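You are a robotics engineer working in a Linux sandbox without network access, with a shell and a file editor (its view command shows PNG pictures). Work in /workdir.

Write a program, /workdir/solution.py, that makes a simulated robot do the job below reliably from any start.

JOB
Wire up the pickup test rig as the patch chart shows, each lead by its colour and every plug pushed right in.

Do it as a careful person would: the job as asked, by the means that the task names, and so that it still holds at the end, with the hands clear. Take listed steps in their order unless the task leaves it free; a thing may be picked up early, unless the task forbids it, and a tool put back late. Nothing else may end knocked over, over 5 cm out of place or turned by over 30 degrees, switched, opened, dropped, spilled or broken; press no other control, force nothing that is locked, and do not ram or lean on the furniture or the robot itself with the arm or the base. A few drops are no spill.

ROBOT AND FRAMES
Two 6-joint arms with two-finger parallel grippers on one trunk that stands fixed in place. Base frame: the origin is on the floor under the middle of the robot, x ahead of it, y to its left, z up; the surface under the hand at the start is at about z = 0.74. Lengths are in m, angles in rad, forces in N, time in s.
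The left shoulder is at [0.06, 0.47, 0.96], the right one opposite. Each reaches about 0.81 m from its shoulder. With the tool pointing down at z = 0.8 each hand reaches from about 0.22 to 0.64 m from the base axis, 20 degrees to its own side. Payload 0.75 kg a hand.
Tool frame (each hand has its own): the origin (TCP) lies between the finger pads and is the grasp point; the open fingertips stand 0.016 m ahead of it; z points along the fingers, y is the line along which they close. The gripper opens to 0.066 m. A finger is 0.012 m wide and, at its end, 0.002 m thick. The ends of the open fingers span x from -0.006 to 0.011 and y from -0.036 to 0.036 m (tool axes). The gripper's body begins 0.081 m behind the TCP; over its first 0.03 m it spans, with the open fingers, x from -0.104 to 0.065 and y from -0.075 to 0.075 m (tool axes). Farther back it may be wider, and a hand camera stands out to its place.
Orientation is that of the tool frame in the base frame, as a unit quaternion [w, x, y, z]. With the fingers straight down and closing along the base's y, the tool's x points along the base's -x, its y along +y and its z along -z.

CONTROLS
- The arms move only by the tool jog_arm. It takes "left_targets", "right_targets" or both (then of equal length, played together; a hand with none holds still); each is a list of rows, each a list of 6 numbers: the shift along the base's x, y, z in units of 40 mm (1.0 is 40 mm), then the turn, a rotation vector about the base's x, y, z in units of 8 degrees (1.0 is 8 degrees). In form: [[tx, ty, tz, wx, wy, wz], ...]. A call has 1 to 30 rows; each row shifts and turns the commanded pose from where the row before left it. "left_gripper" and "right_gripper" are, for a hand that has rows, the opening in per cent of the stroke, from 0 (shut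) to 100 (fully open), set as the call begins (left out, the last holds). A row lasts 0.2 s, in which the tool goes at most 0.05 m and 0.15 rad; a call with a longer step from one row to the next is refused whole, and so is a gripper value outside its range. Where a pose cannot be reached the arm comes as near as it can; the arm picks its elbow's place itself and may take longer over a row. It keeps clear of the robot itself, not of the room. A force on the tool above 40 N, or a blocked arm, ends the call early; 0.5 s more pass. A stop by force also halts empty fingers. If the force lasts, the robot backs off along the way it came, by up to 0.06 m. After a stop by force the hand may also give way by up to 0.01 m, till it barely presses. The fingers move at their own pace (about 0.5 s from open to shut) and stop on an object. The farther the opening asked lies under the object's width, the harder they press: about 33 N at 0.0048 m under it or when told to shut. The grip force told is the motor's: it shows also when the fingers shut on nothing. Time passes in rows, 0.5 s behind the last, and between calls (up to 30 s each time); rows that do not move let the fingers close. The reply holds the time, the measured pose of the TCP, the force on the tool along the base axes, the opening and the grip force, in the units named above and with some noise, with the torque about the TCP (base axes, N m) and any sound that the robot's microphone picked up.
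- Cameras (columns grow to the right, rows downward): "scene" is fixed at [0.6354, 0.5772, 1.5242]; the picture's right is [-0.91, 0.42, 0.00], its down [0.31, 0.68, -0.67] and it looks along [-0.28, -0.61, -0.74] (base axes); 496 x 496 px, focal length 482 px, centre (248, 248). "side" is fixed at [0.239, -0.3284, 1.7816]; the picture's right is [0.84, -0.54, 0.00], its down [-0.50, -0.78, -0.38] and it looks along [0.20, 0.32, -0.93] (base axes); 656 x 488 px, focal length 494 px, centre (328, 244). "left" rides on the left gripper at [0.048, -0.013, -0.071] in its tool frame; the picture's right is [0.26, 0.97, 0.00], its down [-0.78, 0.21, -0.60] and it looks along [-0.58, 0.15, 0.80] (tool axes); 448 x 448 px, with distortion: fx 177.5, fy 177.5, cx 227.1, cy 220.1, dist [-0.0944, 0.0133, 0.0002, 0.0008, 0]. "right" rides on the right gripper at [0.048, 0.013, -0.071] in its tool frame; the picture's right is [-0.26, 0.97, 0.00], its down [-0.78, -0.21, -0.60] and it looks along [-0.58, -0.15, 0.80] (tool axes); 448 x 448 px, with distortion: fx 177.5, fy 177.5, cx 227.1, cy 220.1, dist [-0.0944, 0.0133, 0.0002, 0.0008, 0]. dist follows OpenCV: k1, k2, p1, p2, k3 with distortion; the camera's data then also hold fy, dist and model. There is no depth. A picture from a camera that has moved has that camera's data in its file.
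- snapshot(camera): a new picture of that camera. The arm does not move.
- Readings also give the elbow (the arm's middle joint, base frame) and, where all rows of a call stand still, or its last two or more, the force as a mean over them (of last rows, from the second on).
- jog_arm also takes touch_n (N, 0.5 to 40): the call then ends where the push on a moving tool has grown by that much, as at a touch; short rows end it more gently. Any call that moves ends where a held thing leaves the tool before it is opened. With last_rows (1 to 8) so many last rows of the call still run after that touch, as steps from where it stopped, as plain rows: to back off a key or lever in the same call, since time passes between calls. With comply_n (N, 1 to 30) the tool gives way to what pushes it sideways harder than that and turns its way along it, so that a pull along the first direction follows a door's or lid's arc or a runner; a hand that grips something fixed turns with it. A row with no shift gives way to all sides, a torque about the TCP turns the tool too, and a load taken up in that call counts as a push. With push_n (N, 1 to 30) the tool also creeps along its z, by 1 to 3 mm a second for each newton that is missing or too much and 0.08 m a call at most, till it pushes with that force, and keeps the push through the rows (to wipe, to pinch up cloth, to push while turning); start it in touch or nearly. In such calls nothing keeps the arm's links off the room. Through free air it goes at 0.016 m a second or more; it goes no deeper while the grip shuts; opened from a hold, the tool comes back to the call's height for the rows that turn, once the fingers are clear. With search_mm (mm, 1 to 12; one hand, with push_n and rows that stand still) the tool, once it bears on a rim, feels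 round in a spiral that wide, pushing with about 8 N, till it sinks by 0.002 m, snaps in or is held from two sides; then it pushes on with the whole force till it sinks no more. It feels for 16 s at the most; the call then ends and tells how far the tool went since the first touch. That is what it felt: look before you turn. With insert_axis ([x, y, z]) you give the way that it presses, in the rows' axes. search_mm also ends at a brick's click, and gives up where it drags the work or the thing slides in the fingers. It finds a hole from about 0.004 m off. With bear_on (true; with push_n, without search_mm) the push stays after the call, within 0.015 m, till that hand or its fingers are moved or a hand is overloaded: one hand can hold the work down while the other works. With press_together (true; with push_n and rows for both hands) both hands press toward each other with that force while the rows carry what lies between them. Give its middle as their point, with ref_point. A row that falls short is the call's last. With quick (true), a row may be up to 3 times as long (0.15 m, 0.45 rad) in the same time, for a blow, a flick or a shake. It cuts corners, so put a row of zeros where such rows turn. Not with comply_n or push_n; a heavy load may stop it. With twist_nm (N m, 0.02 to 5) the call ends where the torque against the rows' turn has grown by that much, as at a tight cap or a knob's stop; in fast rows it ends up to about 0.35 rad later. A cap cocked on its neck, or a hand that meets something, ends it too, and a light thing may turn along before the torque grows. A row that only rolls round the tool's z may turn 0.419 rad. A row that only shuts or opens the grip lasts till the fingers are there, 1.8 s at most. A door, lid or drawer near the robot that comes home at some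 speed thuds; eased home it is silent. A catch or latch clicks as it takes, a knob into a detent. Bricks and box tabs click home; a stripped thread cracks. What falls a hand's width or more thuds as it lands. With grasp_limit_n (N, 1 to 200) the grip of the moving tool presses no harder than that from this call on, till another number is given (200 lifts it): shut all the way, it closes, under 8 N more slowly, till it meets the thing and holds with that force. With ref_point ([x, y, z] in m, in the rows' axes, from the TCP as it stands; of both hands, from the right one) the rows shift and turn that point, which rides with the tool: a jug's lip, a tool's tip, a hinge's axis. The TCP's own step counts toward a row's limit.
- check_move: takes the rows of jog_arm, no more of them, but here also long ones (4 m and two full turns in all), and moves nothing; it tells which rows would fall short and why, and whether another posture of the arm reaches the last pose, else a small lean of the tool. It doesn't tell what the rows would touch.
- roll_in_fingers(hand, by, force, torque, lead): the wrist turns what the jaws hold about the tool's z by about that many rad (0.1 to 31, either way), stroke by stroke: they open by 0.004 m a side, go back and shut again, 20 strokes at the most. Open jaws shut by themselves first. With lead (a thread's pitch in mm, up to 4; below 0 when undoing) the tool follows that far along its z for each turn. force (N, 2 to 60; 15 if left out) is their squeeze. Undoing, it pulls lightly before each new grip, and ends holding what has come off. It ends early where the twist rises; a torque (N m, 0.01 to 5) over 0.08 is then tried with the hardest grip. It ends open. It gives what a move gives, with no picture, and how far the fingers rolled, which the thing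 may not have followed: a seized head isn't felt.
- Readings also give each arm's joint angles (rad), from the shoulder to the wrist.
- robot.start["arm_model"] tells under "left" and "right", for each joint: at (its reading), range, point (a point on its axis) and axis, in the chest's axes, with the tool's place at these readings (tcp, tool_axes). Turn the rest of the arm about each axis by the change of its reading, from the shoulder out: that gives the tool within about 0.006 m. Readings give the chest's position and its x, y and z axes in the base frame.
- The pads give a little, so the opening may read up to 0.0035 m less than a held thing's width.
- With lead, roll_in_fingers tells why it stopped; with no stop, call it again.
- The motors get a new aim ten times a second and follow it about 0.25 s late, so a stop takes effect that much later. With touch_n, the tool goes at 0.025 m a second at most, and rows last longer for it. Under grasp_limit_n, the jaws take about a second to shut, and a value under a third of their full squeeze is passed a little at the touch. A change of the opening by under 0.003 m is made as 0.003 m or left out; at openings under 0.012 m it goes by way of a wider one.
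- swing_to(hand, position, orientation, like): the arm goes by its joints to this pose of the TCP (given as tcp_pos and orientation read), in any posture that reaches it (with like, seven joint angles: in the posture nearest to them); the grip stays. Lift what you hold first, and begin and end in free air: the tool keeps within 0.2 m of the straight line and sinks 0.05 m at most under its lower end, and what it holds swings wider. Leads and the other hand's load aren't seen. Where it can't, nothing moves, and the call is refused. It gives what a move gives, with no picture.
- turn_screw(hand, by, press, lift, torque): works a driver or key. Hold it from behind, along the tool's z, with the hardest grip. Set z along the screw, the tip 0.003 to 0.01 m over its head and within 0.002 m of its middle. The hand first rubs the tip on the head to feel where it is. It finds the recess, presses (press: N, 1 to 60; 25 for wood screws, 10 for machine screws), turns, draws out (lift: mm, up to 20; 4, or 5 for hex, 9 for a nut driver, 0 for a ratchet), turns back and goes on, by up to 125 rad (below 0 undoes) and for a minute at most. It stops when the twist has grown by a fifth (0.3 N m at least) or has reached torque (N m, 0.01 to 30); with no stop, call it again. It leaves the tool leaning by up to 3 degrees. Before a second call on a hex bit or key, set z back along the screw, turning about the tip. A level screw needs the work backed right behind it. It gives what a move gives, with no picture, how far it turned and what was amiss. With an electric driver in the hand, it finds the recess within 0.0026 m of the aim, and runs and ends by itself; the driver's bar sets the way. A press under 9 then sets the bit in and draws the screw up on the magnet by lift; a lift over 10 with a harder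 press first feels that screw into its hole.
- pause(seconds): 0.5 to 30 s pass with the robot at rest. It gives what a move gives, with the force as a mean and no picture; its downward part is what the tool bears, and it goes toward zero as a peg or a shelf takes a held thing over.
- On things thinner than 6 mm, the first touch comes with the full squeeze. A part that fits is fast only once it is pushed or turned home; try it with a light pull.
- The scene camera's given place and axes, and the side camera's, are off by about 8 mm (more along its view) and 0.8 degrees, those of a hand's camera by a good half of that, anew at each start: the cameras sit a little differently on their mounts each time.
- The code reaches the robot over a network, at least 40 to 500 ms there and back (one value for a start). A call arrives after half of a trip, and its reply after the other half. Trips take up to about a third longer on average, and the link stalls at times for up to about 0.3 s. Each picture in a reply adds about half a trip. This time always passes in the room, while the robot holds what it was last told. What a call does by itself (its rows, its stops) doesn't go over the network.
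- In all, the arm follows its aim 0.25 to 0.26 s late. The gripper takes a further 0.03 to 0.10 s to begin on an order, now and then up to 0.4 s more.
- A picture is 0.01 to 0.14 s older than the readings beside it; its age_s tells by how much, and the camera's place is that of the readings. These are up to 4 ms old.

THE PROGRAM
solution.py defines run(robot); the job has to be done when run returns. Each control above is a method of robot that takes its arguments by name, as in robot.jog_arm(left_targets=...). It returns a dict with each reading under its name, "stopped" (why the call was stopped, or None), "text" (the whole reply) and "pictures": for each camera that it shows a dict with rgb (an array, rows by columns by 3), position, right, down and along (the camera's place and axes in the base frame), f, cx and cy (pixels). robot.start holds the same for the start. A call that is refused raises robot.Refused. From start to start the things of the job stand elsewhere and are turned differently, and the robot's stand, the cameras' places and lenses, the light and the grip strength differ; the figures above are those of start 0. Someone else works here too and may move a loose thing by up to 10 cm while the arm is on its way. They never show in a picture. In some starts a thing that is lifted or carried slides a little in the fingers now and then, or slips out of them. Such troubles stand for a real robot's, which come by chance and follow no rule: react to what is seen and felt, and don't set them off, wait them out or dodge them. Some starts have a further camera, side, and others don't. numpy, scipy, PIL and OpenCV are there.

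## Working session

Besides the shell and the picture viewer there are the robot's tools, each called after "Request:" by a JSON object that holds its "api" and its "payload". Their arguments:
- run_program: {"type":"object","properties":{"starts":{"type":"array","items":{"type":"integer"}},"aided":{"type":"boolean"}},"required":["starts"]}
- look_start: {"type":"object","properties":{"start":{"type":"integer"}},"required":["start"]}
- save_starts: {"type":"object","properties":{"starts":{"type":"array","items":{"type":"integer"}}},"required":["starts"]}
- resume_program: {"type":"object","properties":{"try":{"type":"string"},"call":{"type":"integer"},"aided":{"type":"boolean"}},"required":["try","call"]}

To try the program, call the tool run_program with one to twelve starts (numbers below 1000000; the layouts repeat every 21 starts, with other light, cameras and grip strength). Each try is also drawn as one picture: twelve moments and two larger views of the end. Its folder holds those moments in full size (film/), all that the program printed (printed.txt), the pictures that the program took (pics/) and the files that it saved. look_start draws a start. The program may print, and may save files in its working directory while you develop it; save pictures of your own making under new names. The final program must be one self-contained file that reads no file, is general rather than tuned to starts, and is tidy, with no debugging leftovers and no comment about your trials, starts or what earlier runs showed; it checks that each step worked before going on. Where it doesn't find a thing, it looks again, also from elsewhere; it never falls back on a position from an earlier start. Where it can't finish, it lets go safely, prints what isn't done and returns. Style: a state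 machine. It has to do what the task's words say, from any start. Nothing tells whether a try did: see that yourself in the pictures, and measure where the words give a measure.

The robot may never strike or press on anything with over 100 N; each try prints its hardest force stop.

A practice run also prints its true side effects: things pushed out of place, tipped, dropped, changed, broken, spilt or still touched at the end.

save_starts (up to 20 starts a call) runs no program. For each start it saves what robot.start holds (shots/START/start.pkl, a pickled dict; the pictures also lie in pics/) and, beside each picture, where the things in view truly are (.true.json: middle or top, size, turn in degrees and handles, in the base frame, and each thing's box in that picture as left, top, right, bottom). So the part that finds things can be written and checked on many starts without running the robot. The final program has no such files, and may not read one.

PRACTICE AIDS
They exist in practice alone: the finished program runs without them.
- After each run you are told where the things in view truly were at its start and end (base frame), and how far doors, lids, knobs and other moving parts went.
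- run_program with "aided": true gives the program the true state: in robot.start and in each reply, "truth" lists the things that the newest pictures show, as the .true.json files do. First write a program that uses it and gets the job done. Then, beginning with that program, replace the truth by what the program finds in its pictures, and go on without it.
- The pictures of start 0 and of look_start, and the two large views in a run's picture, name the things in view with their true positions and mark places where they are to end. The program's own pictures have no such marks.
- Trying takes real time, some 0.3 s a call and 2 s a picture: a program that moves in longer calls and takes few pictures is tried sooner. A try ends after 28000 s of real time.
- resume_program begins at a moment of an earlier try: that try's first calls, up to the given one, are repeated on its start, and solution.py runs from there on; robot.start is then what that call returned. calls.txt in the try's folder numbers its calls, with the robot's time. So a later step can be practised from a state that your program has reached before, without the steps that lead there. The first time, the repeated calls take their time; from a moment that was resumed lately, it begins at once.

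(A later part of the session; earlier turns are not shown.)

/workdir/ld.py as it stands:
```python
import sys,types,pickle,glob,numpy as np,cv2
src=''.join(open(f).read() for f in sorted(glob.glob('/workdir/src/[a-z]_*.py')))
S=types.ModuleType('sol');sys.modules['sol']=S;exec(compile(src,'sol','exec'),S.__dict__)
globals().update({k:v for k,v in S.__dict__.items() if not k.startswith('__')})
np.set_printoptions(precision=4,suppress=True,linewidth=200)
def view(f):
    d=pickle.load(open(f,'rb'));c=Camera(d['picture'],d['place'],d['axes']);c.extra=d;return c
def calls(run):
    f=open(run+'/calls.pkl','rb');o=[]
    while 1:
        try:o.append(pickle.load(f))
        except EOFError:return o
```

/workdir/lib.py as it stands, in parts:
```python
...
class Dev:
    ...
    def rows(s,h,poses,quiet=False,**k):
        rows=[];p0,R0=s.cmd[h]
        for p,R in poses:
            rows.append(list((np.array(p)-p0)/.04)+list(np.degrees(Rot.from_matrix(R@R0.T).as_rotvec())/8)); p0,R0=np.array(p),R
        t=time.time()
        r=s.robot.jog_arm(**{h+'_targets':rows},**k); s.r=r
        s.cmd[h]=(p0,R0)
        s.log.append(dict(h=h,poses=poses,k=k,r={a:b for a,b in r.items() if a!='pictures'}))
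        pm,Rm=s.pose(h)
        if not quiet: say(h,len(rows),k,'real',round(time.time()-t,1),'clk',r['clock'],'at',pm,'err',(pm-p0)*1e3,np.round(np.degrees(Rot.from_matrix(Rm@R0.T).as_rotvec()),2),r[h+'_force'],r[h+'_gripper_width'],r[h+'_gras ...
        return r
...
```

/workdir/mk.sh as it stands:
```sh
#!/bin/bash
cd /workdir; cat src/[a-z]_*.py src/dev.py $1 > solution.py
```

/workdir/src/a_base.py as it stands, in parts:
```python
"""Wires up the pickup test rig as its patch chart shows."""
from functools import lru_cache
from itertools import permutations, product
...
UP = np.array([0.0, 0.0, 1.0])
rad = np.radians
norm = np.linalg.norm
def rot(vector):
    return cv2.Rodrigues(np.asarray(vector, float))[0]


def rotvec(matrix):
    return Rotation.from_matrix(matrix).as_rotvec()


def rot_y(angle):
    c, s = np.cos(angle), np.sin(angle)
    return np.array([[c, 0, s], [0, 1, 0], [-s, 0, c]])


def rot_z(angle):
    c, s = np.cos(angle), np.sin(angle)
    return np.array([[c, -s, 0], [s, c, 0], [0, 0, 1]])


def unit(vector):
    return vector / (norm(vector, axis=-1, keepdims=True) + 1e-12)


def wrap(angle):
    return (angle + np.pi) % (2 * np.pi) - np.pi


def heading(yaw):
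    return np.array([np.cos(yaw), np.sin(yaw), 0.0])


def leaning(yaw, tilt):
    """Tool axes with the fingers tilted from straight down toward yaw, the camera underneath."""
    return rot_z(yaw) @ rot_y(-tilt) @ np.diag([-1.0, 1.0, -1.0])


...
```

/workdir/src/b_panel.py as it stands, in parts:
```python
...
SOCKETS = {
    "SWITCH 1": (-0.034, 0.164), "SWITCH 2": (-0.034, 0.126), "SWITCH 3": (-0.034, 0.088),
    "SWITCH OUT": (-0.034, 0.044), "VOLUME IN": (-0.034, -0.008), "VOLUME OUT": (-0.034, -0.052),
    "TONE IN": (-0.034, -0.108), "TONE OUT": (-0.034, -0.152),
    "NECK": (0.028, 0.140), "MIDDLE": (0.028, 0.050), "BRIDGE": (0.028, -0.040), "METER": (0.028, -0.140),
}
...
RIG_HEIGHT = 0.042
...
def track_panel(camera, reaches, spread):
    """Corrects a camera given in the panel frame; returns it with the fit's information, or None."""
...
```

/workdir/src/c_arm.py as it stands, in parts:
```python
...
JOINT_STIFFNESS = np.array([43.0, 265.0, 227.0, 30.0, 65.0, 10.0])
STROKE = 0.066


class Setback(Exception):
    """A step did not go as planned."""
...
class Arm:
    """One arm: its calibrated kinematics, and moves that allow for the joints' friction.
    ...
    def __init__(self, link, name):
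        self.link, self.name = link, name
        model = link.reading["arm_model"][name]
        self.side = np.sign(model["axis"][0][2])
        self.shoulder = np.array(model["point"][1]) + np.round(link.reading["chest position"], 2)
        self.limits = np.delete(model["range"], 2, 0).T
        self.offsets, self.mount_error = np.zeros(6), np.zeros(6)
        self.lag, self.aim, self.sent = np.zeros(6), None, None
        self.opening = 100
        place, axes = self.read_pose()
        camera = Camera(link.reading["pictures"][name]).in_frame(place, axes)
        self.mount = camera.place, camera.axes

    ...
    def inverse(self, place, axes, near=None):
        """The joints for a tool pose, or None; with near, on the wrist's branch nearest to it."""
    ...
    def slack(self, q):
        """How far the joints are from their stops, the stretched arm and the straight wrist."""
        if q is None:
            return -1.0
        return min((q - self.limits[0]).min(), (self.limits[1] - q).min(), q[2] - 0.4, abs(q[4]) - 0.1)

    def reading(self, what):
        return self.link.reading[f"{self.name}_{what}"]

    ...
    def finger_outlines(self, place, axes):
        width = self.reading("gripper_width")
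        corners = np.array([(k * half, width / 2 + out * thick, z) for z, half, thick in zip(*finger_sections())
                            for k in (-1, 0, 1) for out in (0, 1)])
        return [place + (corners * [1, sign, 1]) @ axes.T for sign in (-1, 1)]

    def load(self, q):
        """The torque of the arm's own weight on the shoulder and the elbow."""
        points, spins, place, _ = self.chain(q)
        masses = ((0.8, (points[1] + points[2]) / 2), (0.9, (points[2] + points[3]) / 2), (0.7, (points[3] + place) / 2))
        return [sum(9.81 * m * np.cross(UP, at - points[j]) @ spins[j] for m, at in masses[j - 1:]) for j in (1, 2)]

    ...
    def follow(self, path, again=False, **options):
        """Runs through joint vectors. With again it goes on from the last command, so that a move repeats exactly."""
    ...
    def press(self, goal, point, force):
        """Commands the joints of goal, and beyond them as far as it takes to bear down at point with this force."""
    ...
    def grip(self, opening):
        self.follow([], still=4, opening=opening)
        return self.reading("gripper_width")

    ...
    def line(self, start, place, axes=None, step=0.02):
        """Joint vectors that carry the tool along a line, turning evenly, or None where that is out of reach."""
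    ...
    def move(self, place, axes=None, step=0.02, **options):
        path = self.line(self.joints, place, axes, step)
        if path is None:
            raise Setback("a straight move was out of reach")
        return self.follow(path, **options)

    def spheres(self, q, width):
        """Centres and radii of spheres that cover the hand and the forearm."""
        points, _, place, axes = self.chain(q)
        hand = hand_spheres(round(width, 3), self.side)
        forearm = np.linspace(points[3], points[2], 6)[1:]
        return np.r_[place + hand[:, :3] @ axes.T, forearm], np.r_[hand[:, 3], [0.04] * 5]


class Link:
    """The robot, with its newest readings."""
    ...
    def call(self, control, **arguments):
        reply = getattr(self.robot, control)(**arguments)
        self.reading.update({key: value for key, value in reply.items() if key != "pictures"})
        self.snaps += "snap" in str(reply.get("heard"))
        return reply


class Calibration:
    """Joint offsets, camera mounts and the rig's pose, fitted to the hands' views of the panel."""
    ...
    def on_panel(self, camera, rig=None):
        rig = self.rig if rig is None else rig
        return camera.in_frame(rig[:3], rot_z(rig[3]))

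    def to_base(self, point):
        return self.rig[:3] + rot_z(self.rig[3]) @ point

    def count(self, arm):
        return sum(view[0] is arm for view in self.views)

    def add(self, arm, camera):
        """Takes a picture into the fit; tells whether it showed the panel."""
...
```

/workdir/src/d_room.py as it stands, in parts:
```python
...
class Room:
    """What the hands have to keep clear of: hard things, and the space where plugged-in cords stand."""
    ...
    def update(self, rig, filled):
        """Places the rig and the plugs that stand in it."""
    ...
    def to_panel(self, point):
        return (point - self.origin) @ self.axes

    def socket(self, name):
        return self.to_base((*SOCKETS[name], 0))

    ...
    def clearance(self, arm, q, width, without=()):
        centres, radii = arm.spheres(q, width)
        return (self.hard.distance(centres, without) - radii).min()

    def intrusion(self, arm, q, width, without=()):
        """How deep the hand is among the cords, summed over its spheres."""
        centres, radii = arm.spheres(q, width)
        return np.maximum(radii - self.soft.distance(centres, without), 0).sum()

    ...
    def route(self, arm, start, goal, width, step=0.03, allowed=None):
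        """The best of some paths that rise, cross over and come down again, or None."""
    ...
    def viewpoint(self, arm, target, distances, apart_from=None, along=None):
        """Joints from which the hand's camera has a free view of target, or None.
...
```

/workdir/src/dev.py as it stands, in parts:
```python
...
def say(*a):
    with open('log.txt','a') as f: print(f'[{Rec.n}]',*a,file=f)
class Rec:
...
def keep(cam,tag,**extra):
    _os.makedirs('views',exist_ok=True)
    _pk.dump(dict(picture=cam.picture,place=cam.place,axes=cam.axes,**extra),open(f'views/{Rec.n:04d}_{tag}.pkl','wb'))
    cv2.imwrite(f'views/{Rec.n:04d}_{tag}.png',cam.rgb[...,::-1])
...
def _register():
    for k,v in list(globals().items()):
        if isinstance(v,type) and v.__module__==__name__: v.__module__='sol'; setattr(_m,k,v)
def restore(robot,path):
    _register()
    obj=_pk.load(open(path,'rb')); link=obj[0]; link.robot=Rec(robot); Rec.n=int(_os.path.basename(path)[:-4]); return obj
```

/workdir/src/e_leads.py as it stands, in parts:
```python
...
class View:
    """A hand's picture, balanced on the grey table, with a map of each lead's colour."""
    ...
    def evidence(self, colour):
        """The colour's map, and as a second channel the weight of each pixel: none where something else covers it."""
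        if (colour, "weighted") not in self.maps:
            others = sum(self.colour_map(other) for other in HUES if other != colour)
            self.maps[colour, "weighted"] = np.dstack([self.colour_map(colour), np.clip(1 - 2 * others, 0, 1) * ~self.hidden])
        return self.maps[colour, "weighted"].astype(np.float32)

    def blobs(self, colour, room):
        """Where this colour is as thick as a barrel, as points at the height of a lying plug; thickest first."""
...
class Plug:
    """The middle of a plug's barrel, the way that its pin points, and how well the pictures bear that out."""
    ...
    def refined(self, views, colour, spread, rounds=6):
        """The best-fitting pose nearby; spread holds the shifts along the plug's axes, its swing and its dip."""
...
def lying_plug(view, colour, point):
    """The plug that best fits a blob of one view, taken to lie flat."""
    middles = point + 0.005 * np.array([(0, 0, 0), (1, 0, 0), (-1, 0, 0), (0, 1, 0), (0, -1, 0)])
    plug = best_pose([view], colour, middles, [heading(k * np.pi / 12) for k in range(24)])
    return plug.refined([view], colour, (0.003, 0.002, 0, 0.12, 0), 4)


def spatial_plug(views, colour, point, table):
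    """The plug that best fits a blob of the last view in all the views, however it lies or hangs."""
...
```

View /workdir/v/a.png

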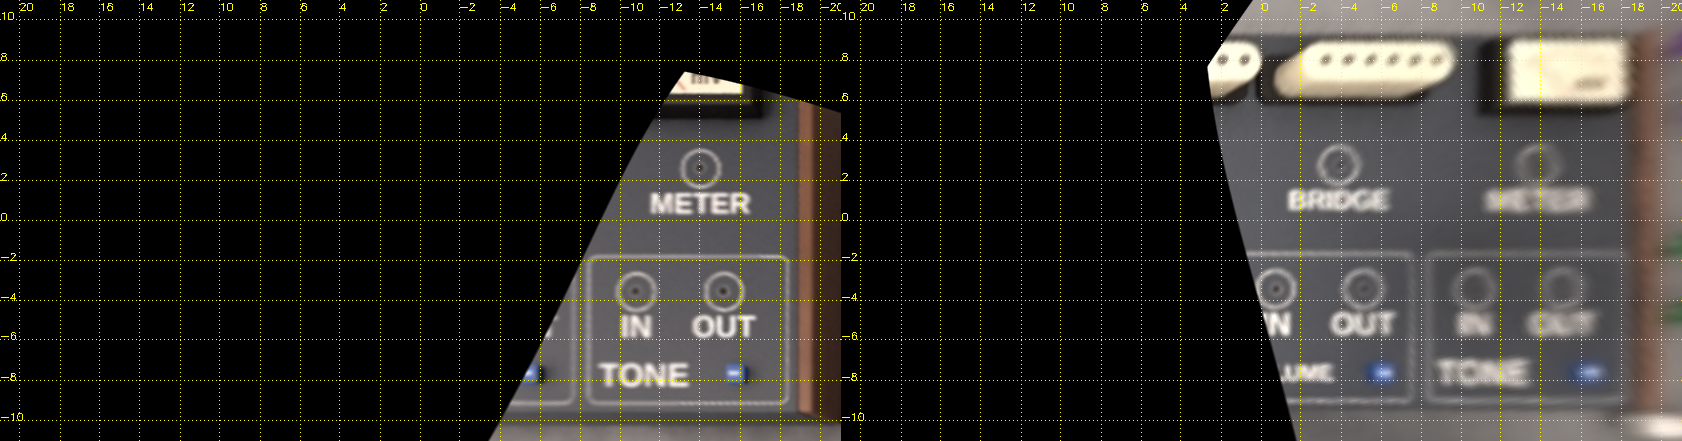

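```bash
cd /workdir && sed -i 's/TRIMMERS = .*/TRIMMERS = ((-0.076, -0.058), (-0.076, -0.159))/' src/b_panel.py && python3 - <<'E'
s=open('/workdir/src/c_arm.py').read()
s=s.replace('''    def spheres(self, q, width):''','''    def home_in(self, place, axes, back, tolerance, point=np.zeros(3), again=False):
        """Brings a point of the tool to place from back behind it, aiming off by what the same approach missed before."""
        if not again:
            self.bias = np.zeros(3)
        for attempt in range(4):
            near = self.joints
            goal, clear = (self.inverse(place + self.bias - axes @ point + k * back, axes, near) for k in (0, 1))
            if goal is None or clear is None:
                raise Setback("an approach was out of reach")
            away = clear + np.sign(clear - goal) * BACK_OFF
            path = [clear, away, away] + [goal + share * (away - goal) for share in (0.65, 0.4, 0.22, 0.1, 0.03, 0)]
            self.follow(path, again=again or attempt > 0, still=1)
            miss = place - self.locate(point)
            self.bias = self.bias + np.clip(miss * (1 if attempt == 0 else 0.7), -0.004, 0.004)
            if norm(miss[:2]) < tolerance and abs(miss[2]) < 0.0015:
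                break
        return miss

    def locate(self, point):
        place, axes = self.pose
        return place + axes @ point

    def spheres(self, q, width):''')
s=s.replace('STROKE = 0.066\n','BACK_OFF = np.array([5, 0, 6, 6, 8, 6]) / 1000\nSTROKE = 0.066\n')
s=s.replace('self.lag, self.aim, self.sent = np.zeros(6), None, None','self.lag, self.bias, self.aim, self.sent = np.zeros(6), np.zeros(3), None, None\n        self.pin_error = np.zeros(3)')
open('/workdir/src/c_arm.py','w').write(s)
E
cat > src/g_plans.py <<'E'
# ---------------------------------------------------------------- plans

GRIP_ALONG = -0.0015
PICK_OPENING, RELEASE_OPENING = 38, 32
PICK_TILT = rad(40)
CORD_REACH = 0.19
HOVER = 0.025


class Grasp:
    """How a hand takes a plug: tilted toward its pin, rolled about it, the camera on the pin's side or not."""

    def __init__(self, arm, tilt, roll=0.0, flipped=False):
        self.arm, self.tilt, self.roll, self.flipped = arm, tilt, roll, flipped
        self.point = (0.006 * abs(np.sin(tilt)) + 0.016 * np.cos(tilt) - 0.0062) / np.cos(tilt) * UP

    def pose(self, plug, roll=None):
        turn = rot((self.roll if roll is None else roll, 0, 0))
        axes = plug.axes @ turn @ rot_y(self.tilt) @ rot_z(np.pi * self.flipped)
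        return plug.at(GRIP_ALONG) - axes @ self.point, axes

    def held(self):
        """The plug in the tool frame, if the grasp goes as planned."""
        direction = (rot_y(self.tilt) @ rot_z(np.pi * self.flipped))[0]
        return Plug(self.point - GRIP_ALONG * direction, direction)

    def joints(self, room, plug, roll=None):
        """The joints at the grasp and before it, or None where the hand does not get there."""
        place, axes = self.pose(plug, roll)
        low, high = (self.arm.inverse(place + shift, axes) for shift in (0 * UP, 0.01 * UP - 0.03 * axes[:, 2]))
        if min(self.arm.slack(low), self.arm.slack(high)) < 0.04 or abs(low - high).max() > 0.7:
            return None
        raised = self.arm.inverse(place + 0.004 * UP, axes)
        if raised is None or min(room.clearance(self.arm, q, PICK_OPENING / 100 * STROKE) for q in (raised, high)) < 0.001:
            return None
        return low, high


def upright(held, yaw):
    """Tool axes that point the held plug straight down, the fingers toward yaw."""
    axes = leaning(yaw, np.arctan2(held.direction[0], held.direction[2]))
    return rot(np.cross(axes @ held.direction, -UP)) @ axes


def plan_insertion(room, arm, held, socket, random=None):
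    """The cost and the tool axes of the best way to put the held plug into a socket, or None."""
    ways, width = [], RELEASE_OPENING / 100 * STROKE
    for turn in rad(np.arange(-90, 121, 7.5)):
        axes = upright(held, room.yaw + turn)
        place = room.socket(socket) - axes @ held.at(PIN_TIP)
        poses = [arm.inverse(place + shift, axes) for shift in (-PIN_LENGTH * UP, HOVER * UP, -0.05 * axes[:, 2])]
        if min(map(arm.slack, poses)) < 0.03 or np.ptp(poses, axis=0).max() > 0.8:
            continue
        if min(room.clearance(arm, q, width, [socket]) for q in poses) < 0.001:
            continue
        seated = poses[0]
        beside = room.clearance(arm, seated, width, ["rig", socket])
        cost = (0.3 * abs(turn) + 2 * max(0.6 - seated[4], 0) + 2 * max(1.1 - seated[2], 0) + 60 * max(0.012 - beside, 0)
                + 2 * max(0.3 - arm.slack(seated), 0) + 4 * room.intrusion(arm, seated, width, [socket]))
        ways.append((cost + (random() if random else 0), axes))
    return min(ways, key=lambda way: way[0]) if ways else None


def lying_places(room, socket, anchor, random):
    """Poses in which to lay a plug down along the rig's front, best first."""
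    places = []
    for x, y, way in product((-0.155, -0.175), np.arange(-0.27, 0.3, 0.03), (1, -1)):
        plug = Plug(room.to_base((x, y, PLUG_RADIUS - RIG_HEIGHT)), heading(room.yaw + way * rad(80)))
        if min(plug.middle[0], plug.at(-0.05)[0]) < 0.255:
            continue
        cost = (-0.155 - x) * 10 + random()
        if anchor is None:
            cost += 3 * abs(y - SOCKETS[socket][1] - 0.1) + (way > 0)
        else:
            span = norm(plug.at(PLUG_TAIL) - anchor)
            if span > CORD_REACH - 0.015:
                continue
            cost += 10 * abs(way * room.to_panel(plug.middle)[1] - way * room.to_panel(anchor)[1] - 0.08)
        places.append((cost, plug))
    return [plug for _, plug in sorted(places, key=lambda place: place[0])]


def way_round(room, start, end):
    """Points that lead a trailing cord from start round the rig's corner to end, which lies in front of it."""
    (x, y, _), last = room.to_panel(start), room.to_panel(end)
    side, points = np.sign(y), []
    if x > -0.02:
        points.append((x - 0.08, side * max(abs(y), 0.29)))
    if x > -0.13 and abs(y) > 0.15:
        points.append((-0.16, side * 0.26))
    points = [room.to_base((*point, last[2])) for point in points] + [end]
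    return [np.maximum(point, (0.27, -1, 0)) for point in points]


E
cat > src/h_job.py <<'E'
# ---------------------------------------------------------------- the job

TABLE_HEIGHT = 0.74
LEAD_ORDER = lambda wiring: sorted(wiring, key=lambda colour: -max(SOCKETS[name][1] for name in wiring[colour]))
CALIBRATION_POSES = ((-0.07, -0.05, 0.11, 0, 0), (-0.08, 0.03, 0.09, 0, 35), (-0.05, 0, 0.09, 75, 35), (-0.04, -0.1, 0.09, -25, 30),
                     (-0.05, -0.08, 0.1, 110, 5), (-0.05, -0.1, 0.1, -70, 0), (-0.05, -0.02, 0.08, 40, 15))
SURVEY_SPOTS = ((-0.05, 0.31), (-0.05, -0.31), (-0.17, 0.1), (-0.17, -0.1), (0.13, 0.32), (0.13, -0.32),
                (0, 0.1), (0, -0.1), (-0.15, 0.42), (-0.15, -0.42), (0.05, 0.48), (0.05, -0.48))
PECKS = np.array([(0, 0), (1.3, 0), (-1.3, 0), (0, 1.1), (0, -1.1), (2.6, 0), (-2.6, 0), (1.5, 1.1), (-1.5, -1.1),
                  (1.5, -1.1), (-1.5, 1.1), (3.9, 0), (-3.9, 0)]) / 1000
MOST_SETBACKS = 10


class Job:
    """The state machine: each state is a method that returns the next state."""

    def __init__(self, robot):
        self.link = Link(robot)
        self.arms = [Arm(self.link, "left"), Arm(self.link, "right")]
        self.calibration = Calibration(self.arms, TABLE_HEIGHT)
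        self.room = Room(TABLE_HEIGHT)
        self.arm, self.parked = self.arms[1], set()
        self.wiring, self.seated, self.last_seen, self.setbacks = {}, {}, {}, Counter()
        self.colour = self.socket = self.plug = self.views = self.grasp = self.held = self.place = None
        self.generator = np.random.default_rng(0)

    def run(self, state):
        while state:
            trace(self, state)
            try:
                state = state()
            except (Setback, self.link.robot.Refused) as setback:
                say('SETBACK', self.colour, setback)
                self.setbacks[self.colour] += 1
                state = self.recover if self.setbacks[self.colour] < MOST_SETBACKS + 3 else None

    # ---- helpers

    def random(self):
        """Noise on the plans' costs that grows with each setback, so that a failed way is not simply repeated."""
        return min(0.3 * self.setbacks[self.colour], 1.0) * self.generator.random()

    def anchor(self):
        """Where the cord of the present lead leaves the rig, if one of its plugs is in."""
        for name, colour in self.seated.items():
            if colour == self.colour:
                return self.room.socket(name) + 0.034 * UP
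        return None

    def travel(self, goal, opening=None, step=0.035, allowed=None):
        arm = self.arm
        width = max(arm.reading("gripper_width"), (opening or 0) / 100 * STROKE)
        path = self.room.route(arm, arm.joints, goal, width, step, allowed)
        if path is None:
            raise Setback("found no free way for the hand")
        arm.follow(path, opening=opening, still=1)

    def park(self):
        arm = self.arm
        if arm not in self.parked:
            self.travel(arm.inverse(np.array([0.3, -0.42 * arm.side, 1.03]), leaning(0, 0)))
            self.parked.add(arm)

    def use(self, arm):
        if arm is not self.arm:
            self.park()
        self.arm = arm
        self.parked.discard(arm)

    def look(self, tag=''):
        camera = self.arm.look()
        keep(camera, f'{self.colour}_{tag}', fingers=camera.fingers, room=self.room, pose=self.arm.pose)
        return View(camera, self.room)

    def look_at(self, target, distances, tag='', **aside):
        """A view of target by the hand that suits it, or None."""
        arms = [self.arm] if aside else sorted(self.arms, key=lambda arm: norm(target - arm.shoulder) - 0.1 * (arm is self.arm))
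        for arm in arms:
            q = self.room.viewpoint(arm, target, distances, **aside)
            if q is not None:
                self.use(arm)
                self.travel(q, opening=100)
                return self.look(tag)
        return None

    def free_plugs(self, view, colour):
        """The plugs of a lead that a view seems to show outside the sockets, likeliest first."""
        points = view.blobs(colour, self.room)
        for name in self.seated:
            rays = unit(self.room.socket(name) + np.outer((0.005, 0.015, 0.025), UP) - view.camera.place)
            points = [p for p in points if norm(rays - unit(p - view.camera.place), axis=1).min() * norm(p - view.camera.place) > 0.009]
        plugs = [lying_plug(view, colour, point) for point in points[:5]]
        return sorted((plug for plug in plugs if plug.score > 0.5), key=lambda plug: -plug.score)

    def check_grip(self):
        if self.arm.reading("gripper_width") < 0.008:
            raise Setback("the plug slipped out of the fingers")

    # ---- states

    def start(self):
        for arm in self.arms:
            self.arm = arm
            self.park()
        return self.calibrate

    def calibrate(self):
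        for arm in self.arms:
            self.use(arm)
            for x, y in ((0.43, 0.03), (0.4, 0.1), (0.43, -0.05), (0.48, 0.05)):
                if not self.calibration.count(arm):
                    self.calibrate_at(np.array([x, y - 0.13 * (arm.side > 0), 0.91]), 10, 10)
            for x, y, z, yaw, tilt in CALIBRATION_POSES:
                if 0 < self.calibration.count(arm) < 9:
                    self.calibrate_at(self.room.to_base((x, arm.side * y + 0.06 * (arm.side < 0), z)), yaw, tilt)
            if self.calibration.count(arm) < 4:
                raise Setback("did not see the rig")
        say('cal', self.calibration.rig, [(self.calibration.count(a), a.offsets, a.mount_error) for a in self.arms])
        return self.read_chart

    def calibrate_at(self, place, yaw, tilt):
        arm = self.arm
        q = arm.inverse(place, leaning(arm.side * rad(yaw), rad(tilt)))
        if arm.slack(q) > 0.05:
            self.travel(q)
            if self.calibration.add(arm, arm.look()):
                self.room.update(self.calibration.rig, self.seated)

    def read_chart(self):
        arm = self.arm
        for y, yaw in ((-0.03, 0), (-0.1, 20)):
            q = arm.inverse(self.room.to_base((-0.04, y, 0.13)), leaning(self.room.yaw + rad(yaw), rad(70)))
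            if arm.slack(q) > 0.05:
                self.travel(q)
                self.look('chart')
        self.wiring = {"red": ("SWITCH 1", "NECK"), "white": ("SWITCH 2", "MIDDLE"), "blue": ("SWITCH 3", "BRIDGE"),
                       "green": ("SWITCH OUT", "VOLUME IN"), "yellow": ("VOLUME OUT", "TONE IN"), "purple": ("TONE OUT", "METER")}
        self.room.hard.put("chart", self.room.to_base((0.25, 0, 0.05)), self.room.axes, (0.1, 0.2, 0.12))
        return self.survey

    def survey(self):
        scores = Counter()
        for x, y in sorted(SURVEY_SPOTS[:2] + SURVEY_SPOTS[4:6], key=lambda spot: spot[1]):
            view = self.look_at(self.room.to_base((x, y, -RIG_HEIGHT)), (0.24,), 'survey')
            for colour in self.wiring if view else ():
                for plug in self.free_plugs(view, colour)[:1]:
                    score = plug.score - norm(plug.middle - view.camera.place)
                    if score > scores[colour]:
                        scores[colour], self.last_seen[colour] = score, plug.middle
        say('survey', self.last_seen, scores)
        return self.choose

    def choose(self):
        """Works from left to right, each lead's front socket first."""
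        for colour in LEAD_ORDER(self.wiring):
            free = sorted((name for name in self.wiring[colour] if name not in self.seated), key=lambda name: (SOCKETS[name][0], -SOCKETS[name][1]))
            if free and self.setbacks[colour] < MOST_SETBACKS:
                self.colour, self.socket = colour, free[0]
                return self.find
        return self.finish

    def find(self):
        room, colour = self.room, self.colour
        spots = [room.to_base((x, y, -RIG_HEIGHT)) for x, y in SURVEY_SPOTS]
        if colour in self.last_seen:
            spots = [self.last_seen[colour]] + sorted(spots, key=lambda spot: norm(spot - self.last_seen[colour]))
        for spot in spots:
            wide = self.look_at(np.r_[spot[:2], room.level(spot) + 0.01], (0.18, 0.24), 'wide')
            guesses = self.free_plugs(wide, colour) if wide else []
            say('guesses', [(g.middle, round(np.degrees(g.yaw)), round(g.score, 2)) for g in guesses])
            for guess in guesses[:2]:
                close = self.look_at(guess.middle, (0.14, 0.18, 0.22), 'close', apart_from=wide.camera.place, along=guess.direction)
                if close:
                    self.views = [wide, close]
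                    near = [plug for plug in self.free_plugs(close, colour) if norm(plug.middle - guess.middle) < 0.1]
                    plugs = [spatial_plug(self.views, colour, plug.middle, room.table) for plug in near[:3]]
                    say('plugs', [show(self, p) for p in plugs])
                    self.plugs = [plug for plug in plugs if plug.score > 0.72]
                    if self.plugs:
                        return self.plan
        raise Setback("did not find the plug")

    def direct_grasps(self, plug):
        """The grasps, with their costs, from which a lying plug can go straight into its socket."""
        grasps = []
        for arm, tilt in product(self.arms, PICK_TILT + rad(np.array([0, -4]))):
            grasp = Grasp(arm, tilt)
            if (arm, tilt) not in self.insertions:
                self.insertions[arm, tilt] = plan_insertion(self.room, arm, grasp.held(), self.socket)
            way = self.insertions[arm, tilt]
            poses = way and grasp.joints(self.room, plug)
            if poses:
                cost = way[0] + 3 * (PICK_TILT - tilt) + 2 * max(0.3 - arm.slack(poses[0]), 0)
                grasps.append((cost + self.random(), plug, grasp, None))
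        return grasps

    def lying_place(self, grasp, places):
        return next((place for place in places if grasp.joints(self.room, place, roll=0)), None)

    def good_places(self):
        """Where a plug that is laid down can be taken again for its socket, even if it turns a little."""
        places = lying_places(self.room, self.socket, self.anchor(), self.random)
        turned = [[bool(self.direct_grasps(Plug(place.middle, heading(place.yaw + turn)))) for turn in (0, -0.25, 0.25)] for place in places]
        return [place for least in (3, 2, 1) for place, ok in zip(places, turned) if ok[0] and sum(ok) == least]

    def plan(self):
        room, self.insertions = self.room, {}
        for plug in self.plugs:
            if abs(plug.dip) < rad(3):
                plug.direction = heading(plug.yaw)
        lying = [plug for plug in self.plugs if -rad(6) < plug.dip < rad(14) and plug.middle[2] < room.level(plug.middle) + 0.014]
        ways = [way for plug in lying for way in self.direct_grasps(plug)]
        if not ways:
            places, fits = self.good_places(), {}
            for plug, arm, tilt, roll, flipped in product(self.plugs, self.arms, rad(np.arange(-45, 46, 15)), rad(np.array([0, -20, 20, -40, 40])), (False, True)):
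                grasp = Grasp(arm, tilt, roll, flipped)
                poses = grasp.joints(room, plug)
                if poses:
                    if (arm, tilt, flipped) not in fits:
                        fits[arm, tilt, flipped] = self.lying_place(grasp, places)
                    place = fits[arm, tilt, flipped]
                    if place:
                        lean = np.arccos(-grasp.pose(plug)[1][2, 2])
                        cost = (lean + abs(roll) + 0.5 * abs(tilt) + 0.1 * places.index(place) + 2 * max(0.3 - arm.slack(poses[0]), 0)
                                + 60 * max(0.012 - room.clearance(arm, poses[0], 0.025, ["table"]), 0)
                                + 4 * room.intrusion(arm, poses[0], 0.025) + 0.3 * (arm is not self.arm))
                        ways.append((cost + self.random(), plug, grasp, place))
        if not ways:
            raise Setback("found no way to take the plug")
        _, self.plug, self.grasp, self.place = min(ways, key=lambda way: way[0] + 3 * (1 - way[1].score))
        self.last_seen[self.colour] = self.plug.middle
        say('plan', show(self, self.plug), self.grasp.arm.name, np.degrees([self.grasp.tilt, self.grasp.roll]), self.grasp.flipped, self.place and show(self, self.place))
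        return self.pick

    def pick(self):
        room, grasp, plug, colour = self.room, self.grasp, self.plug, self.colour
        same_hand = grasp.arm is self.arm
        self.use(grasp.arm)
        arm = self.arm
        self.travel(grasp.joints(room, plug)[1], opening=60)
        view = self.look('before')
        plug = plug.refined([view], colour, (0.004, 0.004, 0, 0.08, 0) if same_hand else (0.007, 0.007, 0, 0.1, 0))
        say('before', show(self, plug), 'shift', (plug.middle - self.plug.middle) @ self.plug.axes * 1000)
        if plug.score < 0.65:
            raise Setback("the plug is not where it was")
        place, axes = grasp.pose(plug)
        resting = plug.middle[2] < room.level(plug.middle) + 0.014
        arm.grip(PICK_OPENING)
        miss = arm.home_in(place + 0.005 * UP * resting, axes, -0.015 * axes[:, 2], 0.002)
        touched = resting and arm.move(arm.pose[0] - 0.014 * UP, axes, 0.002, touch_n=3)
        say('touch', touched, miss * 1000, 'z', (arm.pose[0] - place) * 1000)
        width = arm.grip(0)
        say('width', width, arm.reading('grasp_force'), (arm.pose[0] - place) * 1000)
        if not 0.008 < width < 0.02:
            raise Setback("the fingers missed the plug")
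        self.held = grasp.held()
        if self.place is None:
            place, axes = arm.pose
            expected = Plug(place + axes @ self.held.middle + 0.012 * np.sin(max(plug.dip, 0)) * UP, axes @ self.held.direction)
            seen = expected.refined([self.look('shut')], colour, (0.003, 0.001, 0, 0.02, 0))
            self.held = Plug((seen.middle - place) @ axes, seen.direction @ axes, seen.score)
            say('held', self.held.at(PIN_TIP) * 1000, self.held.direction, round(seen.score, 2), 'shift', (seen.middle - expected.middle) @ expected.axes * 1000, 'stereo', (plug.middle - seen.middle) @ expected.axes * 1000)
            if not touched or width > 0.0125 or seen.score < 0.65 or abs((seen.middle - expected.middle) @ expected.direction) > 0.004:
                raise Setback("the plug lies badly in the fingers")
        self.lift()
        return self.carry if self.place is None else self.lay_down

    def lift(self):
        arm = self.arm
        place, axes = arm.pose
        for shift in (0.04 * UP, 0.03 * UP - 0.02 * axes[:, 2], 0.015 * UP):
            path = arm.line(arm.joints, place + shift, step=0.012)
            if path:
                arm.follow(path)
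                return

    def bring(self, goal, points):
        """Carries the held plug by way of these points to the joints of goal, never drawing its cord tight."""
        arm, room, anchor = self.arm, self.room, self.anchor()
        stops, axes = [goal], arm.forward(goal)[1]
        for point in points[::-1]:
            turns = [rot_z(k * np.pi / 12) @ axes for k in range(24)]
            poses = [arm.inverse(point - turned @ self.held.middle, turned) for turned in turns]
            poses = [q for q in poses if arm.slack(q) > 0.1 and room.clearance(arm, q, 0.012) > 0.012]
            if poses:
                stops.insert(0, min(poses, key=lambda q: norm(q - stops[0])))

        def span(q):
            place, axes = arm.forward(q)
            return norm(place + axes @ self.held.at(PLUG_TAIL) - anchor)

        limit = None if anchor is None else max(CORD_REACH, span(arm.joints) + 0.005)
        for q in stops:
            self.travel(q, step=0.025, allowed=limit and (lambda q: span(q) < limit))
            self.last_seen[self.colour] = arm.locate(self.held.middle)
            self.check_grip()

    def lay_down(self):
        arm, room, grasp = self.arm, self.room, self.grasp
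        place, axes = grasp.pose(self.place, roll=0)
        high = grasp.joints(room, self.place, roll=0)[1]
        points = [] if self.anchor() is not None else way_round(room, arm.pose[0], self.place.middle + 0.07 * UP)[:-1]
        self.bring(high, points)
        arm.move(place + 0.007 * UP, axes, 0.01)
        arm.move(place - 0.006 * UP, axes, 0.002, touch_n=3)
        self.held = None
        arm.grip(PICK_OPENING)
        arm.move(place + 0.015 * UP - 0.03 * axes[:, 2], axes, 0.012)
        self.last_seen[self.colour] = self.place.middle
        return self.find

    def carry(self):
        arm, room = self.arm, self.room
        way = plan_insertion(room, arm, self.held, self.socket, self.random)
        if way is None:
            raise Setback("found no way into the socket")
        self.axes = way[1]
        hover = arm.inverse(room.socket(self.socket) + HOVER * UP - self.axes @ self.held.at(PIN_TIP), self.axes)
        say('way', round(way[0], 2), 'yaw', round(np.degrees(np.arctan2(self.axes[1, 2], self.axes[0, 2]) - room.yaw)), hover)
        points, trailing = [], None
        if self.anchor() is None:
            y = SOCKETS[self.socket][1]
            side = np.sign(room.to_panel(arm.pose[0])[1] - y)
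            points = way_round(room, arm.pose[0], room.to_base((-0.165, y - 0.08 * side, 0.035)))
            trailing = room.to_base((-0.15, y + 0.09 * side, -RIG_HEIGHT))
        self.bring(hover, points)
        if trailing is not None:
            self.last_seen[self.colour] = trailing
        return self.aim

    def aim(self):
        """Finds the socket in the hand's own picture, then feels for it with the pin."""
        arm, room, axes = self.arm, self.room, self.axes
        tip = self.held.at(PIN_TIP) + arm.pin_error
        hole = room.socket(self.socket)
        arm.home_in(hole + 0.006 * UP, axes, 0.012 * UP, 0.003, tip)
        view = self.look('hover')
        found = track_panel(self.calibration.on_panel(view.camera), (8, 4), (0.0015, 0.004))
        if found:
            seen = found[0]
            hole = view.camera.place + view.camera.axes @ seen.axes.T @ (np.r_[SOCKETS[self.socket], 0] - seen.place)
        say('hole', bool(found), (hole - room.socket(self.socket)) * 1000)
        forward = unit(axes[:, 2] * (1, 1, 0))
        surface = hole[2]
        for number, (ahead, aside) in enumerate(PECKS):
            target = np.r_[hole[:2], surface] + ahead * forward + aside * np.cross(UP, forward)
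            miss = arm.home_in(target + 0.003 * UP, axes, 0.01 * UP, 0.0005, tip, again=True)
            depths = self.peck(target, tip)
            at = arm.locate(tip)
            say('peck', number, 'miss', miss * 1000, 'depths', np.array(depths) * 1000, 'at', (at - hole) @ forward * 1000, (at - hole) @ np.cross(UP, forward) * 1000)
            self.check_grip()
            if depths[-1] > 0.0035:
                self.hole, self.tip = np.r_[at[:2], surface], tip
                return self.push
            surface = at[2] + 0.0003 if number == 0 else max(surface, at[2])
        raise Setback("the pin did not find the socket")

    def peck(self, target, tip):
        """Lowers the pin in small steps till it stands or is well in; returns its depths under target."""
        arm, axes = self.arm, self.axes
        start = arm.aim
        place, height = arm.forward(start)[0], arm.locate(tip)[2]
        depths, drop = [target[2] - height], 0
        while depths[-1] < 0.0045:
            step = 0.0035 if drop == 0 else 0.0016
            path = [arm.inverse(place - (drop + share * step) * UP, axes, start) for share in (0.35, 0.7, 1)]
            arm.follow(path, again=True, still=1)
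            drop += step
            depths.append(target[2] - arm.locate(tip)[2])
            if drop - (depths[-1] - depths[0]) > 0.0028:
                break
        return depths

    def push(self):
        arm, axes, tip, hole = self.arm, self.axes, self.tip, self.hole
        snaps = self.link.snaps
        for attempt in range(3):
            force, trim = 0, np.zeros(6)
            offset = arm.forward(arm.aim)[0] + axes @ tip - arm.locate(tip) if attempt == 0 else np.zeros(3)
            depth = hole[2] - arm.locate(tip)[2]
            while force < 24 and self.link.snaps == snaps and depth < 0.018:
                point = np.r_[hole[:2], hole[2] - depth]
                level, lower = (arm.inverse(point - k * UP - axes @ tip, axes, arm.aim) for k in (0, 0.0015))
                trim += 0.5 * (level - arm.joints)
                arm.press(lower + trim, point, force)
                before, depth = depth, hole[2] - arm.locate(tip)[2]
                say('push', force, 'at', np.round((arm.locate(tip) - hole) * 1000, 1), 'rot', np.round(np.degrees(rotvec(arm.pose[1] @ axes.T)), 1), arm.reading('force'), self.link.snaps - snaps)
                force += 3 if depth - before < 0.0007 else 0.5
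                self.check_grip()
            point = np.r_[hole[:2], hole[2] - depth]
            level = arm.inverse(point - axes @ tip, axes, arm.aim)
            if self.link.snaps > snaps:
                arm.press(level + trim, point, force + 1)
                say('last', np.round((arm.locate(tip) - hole) * 1000, 1))
            arm.press(level + trim, point, 0)
            if self.link.snaps > snaps:
                return self.release
            if depth < 0.007:
                break
            arm.grip(RELEASE_OPENING)
            self.look('regrip')
            arm.grip(0)
            hole = np.r_[arm.locate(tip)[:2], hole[2]]
        raise Setback("the plug did not snap in")

    def release(self):
        arm = self.arm
        self.held = None
        arm.grip(RELEASE_OPENING)
        self.seated[self.socket] = self.colour
        self.room.update(self.calibration.rig, self.seated)
        place, axes = arm.pose
        arm.move(place + 0.012 * UP - 0.05 * axes[:, 2], axes, 0.01)
        view = self.look('seated')
        plug = Plug(self.room.socket(self.socket) + 0.012 * UP, unit(np.array([1e-3, 0, -1]))).refined([view], self.colour, (0.002, 0.001, 0.001, 0, 0))
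        say('SEATED', self.socket, (plug.middle - self.room.socket(self.socket)) * 1000, round(plug.score, 2))
        shot(self.link, 'scene')
        return self.choose

    def recover(self):
        """Frees the hand after a setback, and lays down what it still holds."""
        arm = self.arm
        holding = self.held is not None and 0.003 < arm.reading("gripper_width") < 0.02
        if holding:
            self.lift()
            self.insertions = {}
            self.place = self.lying_place(self.grasp, self.good_places())
            if self.place:
                return self.lay_down
        self.held = None
        arm.grip(PICK_OPENING)
        self.lift()
        return self.choose if self.wiring else self.calibrate

    def finish(self):
        self.park()
        missing = [name for name in SOCKETS if name not in self.seated]
        if missing:
            print("Not done: no plug is seated in " + ", ".join(missing) + ".")
        return None


E
sed -i 's/^from functools import lru_cache/from collections import Counter\nfrom functools import lru_cache/' src/a_base.py
cat >> src/dev.py <<'E'
def shot(link,c,tag=''):
    cv2.imwrite(f'views/{Rec.n+1:04d}_{c}{tag}.png',link.call('snapshot',camera=c)['pictures'][c]['rgb'][...,::-1])
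def show(job,p):
    return f'<{np.round(job.room.to_panel(p.middle)*1000,1)} yaw {np.degrees(wrap(p.yaw-job.room.yaw)):.0f} dip {np.degrees(p.dip):.1f} s {p.score:.2f}>'
STOP=lambda job,state:False
def trace(job,state):
    say('==',state.__name__,job.colour,job.socket,job.arm.name,'t',job.link.reading['clock'],'real',round(_tm.time()-_t0),'cpu',round(_tm.process_time()))
    if state.__name__ in ('read_chart','survey','find','pick','carry','aim','lay_down'):
        _register();l=job.link;r=l.robot;l.robot=None;l.reading.pop('pictures',None);v=job.views;job.views=None
        _os.makedirs('ck',exist_ok=True);_pk.dump((l,job,state.__name__),open(f'ck/{Rec.n}.pkl','wb'));l.robot=r;job.views=v
    if STOP(job,state): raise SystemExit
_t0=_tm.time()
def begin(robot,ck=None):
    _register()
    try:
        if ck:
            l,job,state=restore(robot,'/workdir/runs/'+ck);job.run(getattr(job,state))
        else:
            job=Job(Rec(robot));job.run(job.start)
    except SystemExit: pass
    except Exception:
        import traceback;say(traceback.format_exc())
E
cat > e.py <<'E'
STOP=lambda job,state: len(job.seated)>=4 and state.__name__=='choose' or sum(job.setbacks.values())>3
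def run(robot): begin(robot)
E
./mk.sh e.py; python3 -c "import solution"; cat > t8.py <<'E'
from ld import *
import time
link,L,R,cal,T=pickle.load(open('runs/008_start0/ck/48.pkl','rb'))
room=Room(.74);room.update(cal.rig,())
for f,w in (('0037_far',.03),('0039_near',.03),('0048_shut',.011)):
    c=view(f'runs/008_start0/views/{f}.pkl');ax=c.axes@(rot(R.mount_error[3:])@R.mount[1]).T
    link.reading['right_gripper_width']=w;c.fingers=R.finger_outlines(c.place-ax@(R.mount[0]+R.mount_error[:3]),ax)
    t=time.time();v=View(c,room);t1=time.time();B=v.blobs('white',room);t2=time.time()
    for b in B[:4]:
        p=lying_plug(v,'white',b);print(f,p.middle,np.degrees(p.yaw),p.score)
    print(t1-t,t2-t1,time.time()-t2)
    globals()[f[5:]]=v
t=time.time();p=spatial_plug([far,shut],'white',p.middle if 0 else lying_plug(shut,'white',B[0]).middle,room.table);print(p.middle,np.degrees([p.yaw,p.dip]),p.score,time.time()-t)
cv2.imwrite('v/a.png',np.hstack([np.dstack([v.evidence('white')[...,0]]*2+[v.camera.rgb[...,0]/400+.3*v.hidden])*255 for v in (far,near,shut)]))
t=time.time();q=room.viewpoint(R,np.array([.4,-.35,.75]),(.18,.24));print(q,time.time()-t)
t=time.time();P=room.route(R,R.inverse(np.array([.4,0,.9]),leaning(0,0)),q,.06);print(len(P),time.time()-t)
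for s in SOCKETS:
    t=time.time();print(s,[(a.name,w and (round(w[0],2),round(np.degrees(np.arctan2(w[1][1,2],w[1][0,2])-room.yaw)))) for a in (L,R) for w in [plan_insertion(room,a,Grasp(a,PICK_TILT).held(),s)]],round(time.time()-t,2))
E
python3 t8.py
```

```text
0037_far [ 0.4069 -0.3603  0.7459] -87.95927732034805 0.7480960113011335
0037_far [ 0.3855 -0.3568  0.7459] 98.48679745253986 0.917733976070607
0037_far [ 0.4575 -0.2333  0.7879] -74.8708737839944 0.6246309625153194
0037_far [ 0.4357 -0.3091  0.7459] 171.77870543073436 0.8205795055660413
0.35169053077697754 0.014201879501342773 0.0902719497680664
0039_near [ 0.4035 -0.3524  0.7459] 99.87280254703087 0.7257412876302779
0039_near [ 0.4052 -0.3641  0.7459] -82.9280525439484 0.6564248493836675
0039_near [ 0.3851 -0.356   0.7459] 98.50284166854028 0.8212160773794014
0039_near [ 0.3887 -0.4073  0.7459] -88.7422203439186 0.6404798441605212
0.2822914123535156 0.01396322250366211 0.09111428260803223
0048_shut [ 0.376  -0.4772  0.7459] -106.93948953662137 0.7575488011293405
0.2955749034881592 0.012293338775634766 0.03526806831359863
[ 0.3907 -0.4499  0.7769] [162.5489  29.6886] 0.4987520790637566 0.13472843170166016
[-0.0821  0.3325  2.0124  0.5351  1.0205  0.5948] 0.03848886489868164
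17 0.007881879806518555
SWITCH 1 [('left', (np.float64(0.0), 0)), ('right', (np.float64(0.12), 15))] 0.02
SWITCH 2 [('left', (np.float64(0.0), 0)), ('right', (np.float64(0.04), 0))] 0.02
SWITCH 3 [('left', (np.float64(0.02), 0)), ('right', (np.float64(0.0), 0))] 0.02
SWITCH OUT [('left', (np.float64(0.12), -22)), ('right', (np.float64(0.0), 0))] 0.02
VOLUME IN [('left', (np.float64(0.41), -38)), ('right', (np.float64(0.01), 0))] 0.02
VOLUME OUT [('left', (np.float64(1.23), -52)), ('right', (np.float64(0.12), 0))] 0.02
TONE IN [('left', None), ('right', (np.float64(0.05), -7))] 0.02
TONE OUT [('left', None), ('right', (np.float64(0.26), 0))] 0.02
NECK [('left', (np.float64(0.0), 0)), ('right', (np.float64(0.52), 15))] 0.02
MIDDLE [('left', (np.float64(0.26), -22)), ('right', (np.float64(0.0), 0))] 0.02
BRIDGE [('left', (np.float64(1.81), -45)), ('right', (np.float64(0.04), -7))] 0.02
METER [('left', None), ('right', (np.float64(0.14), -15))] 0.02[ WARN:0@1.571] global loadsave.cpp:1063 imwrite_ Unsupported depth image for selected encoder is fallbacked to CV_8U.
```

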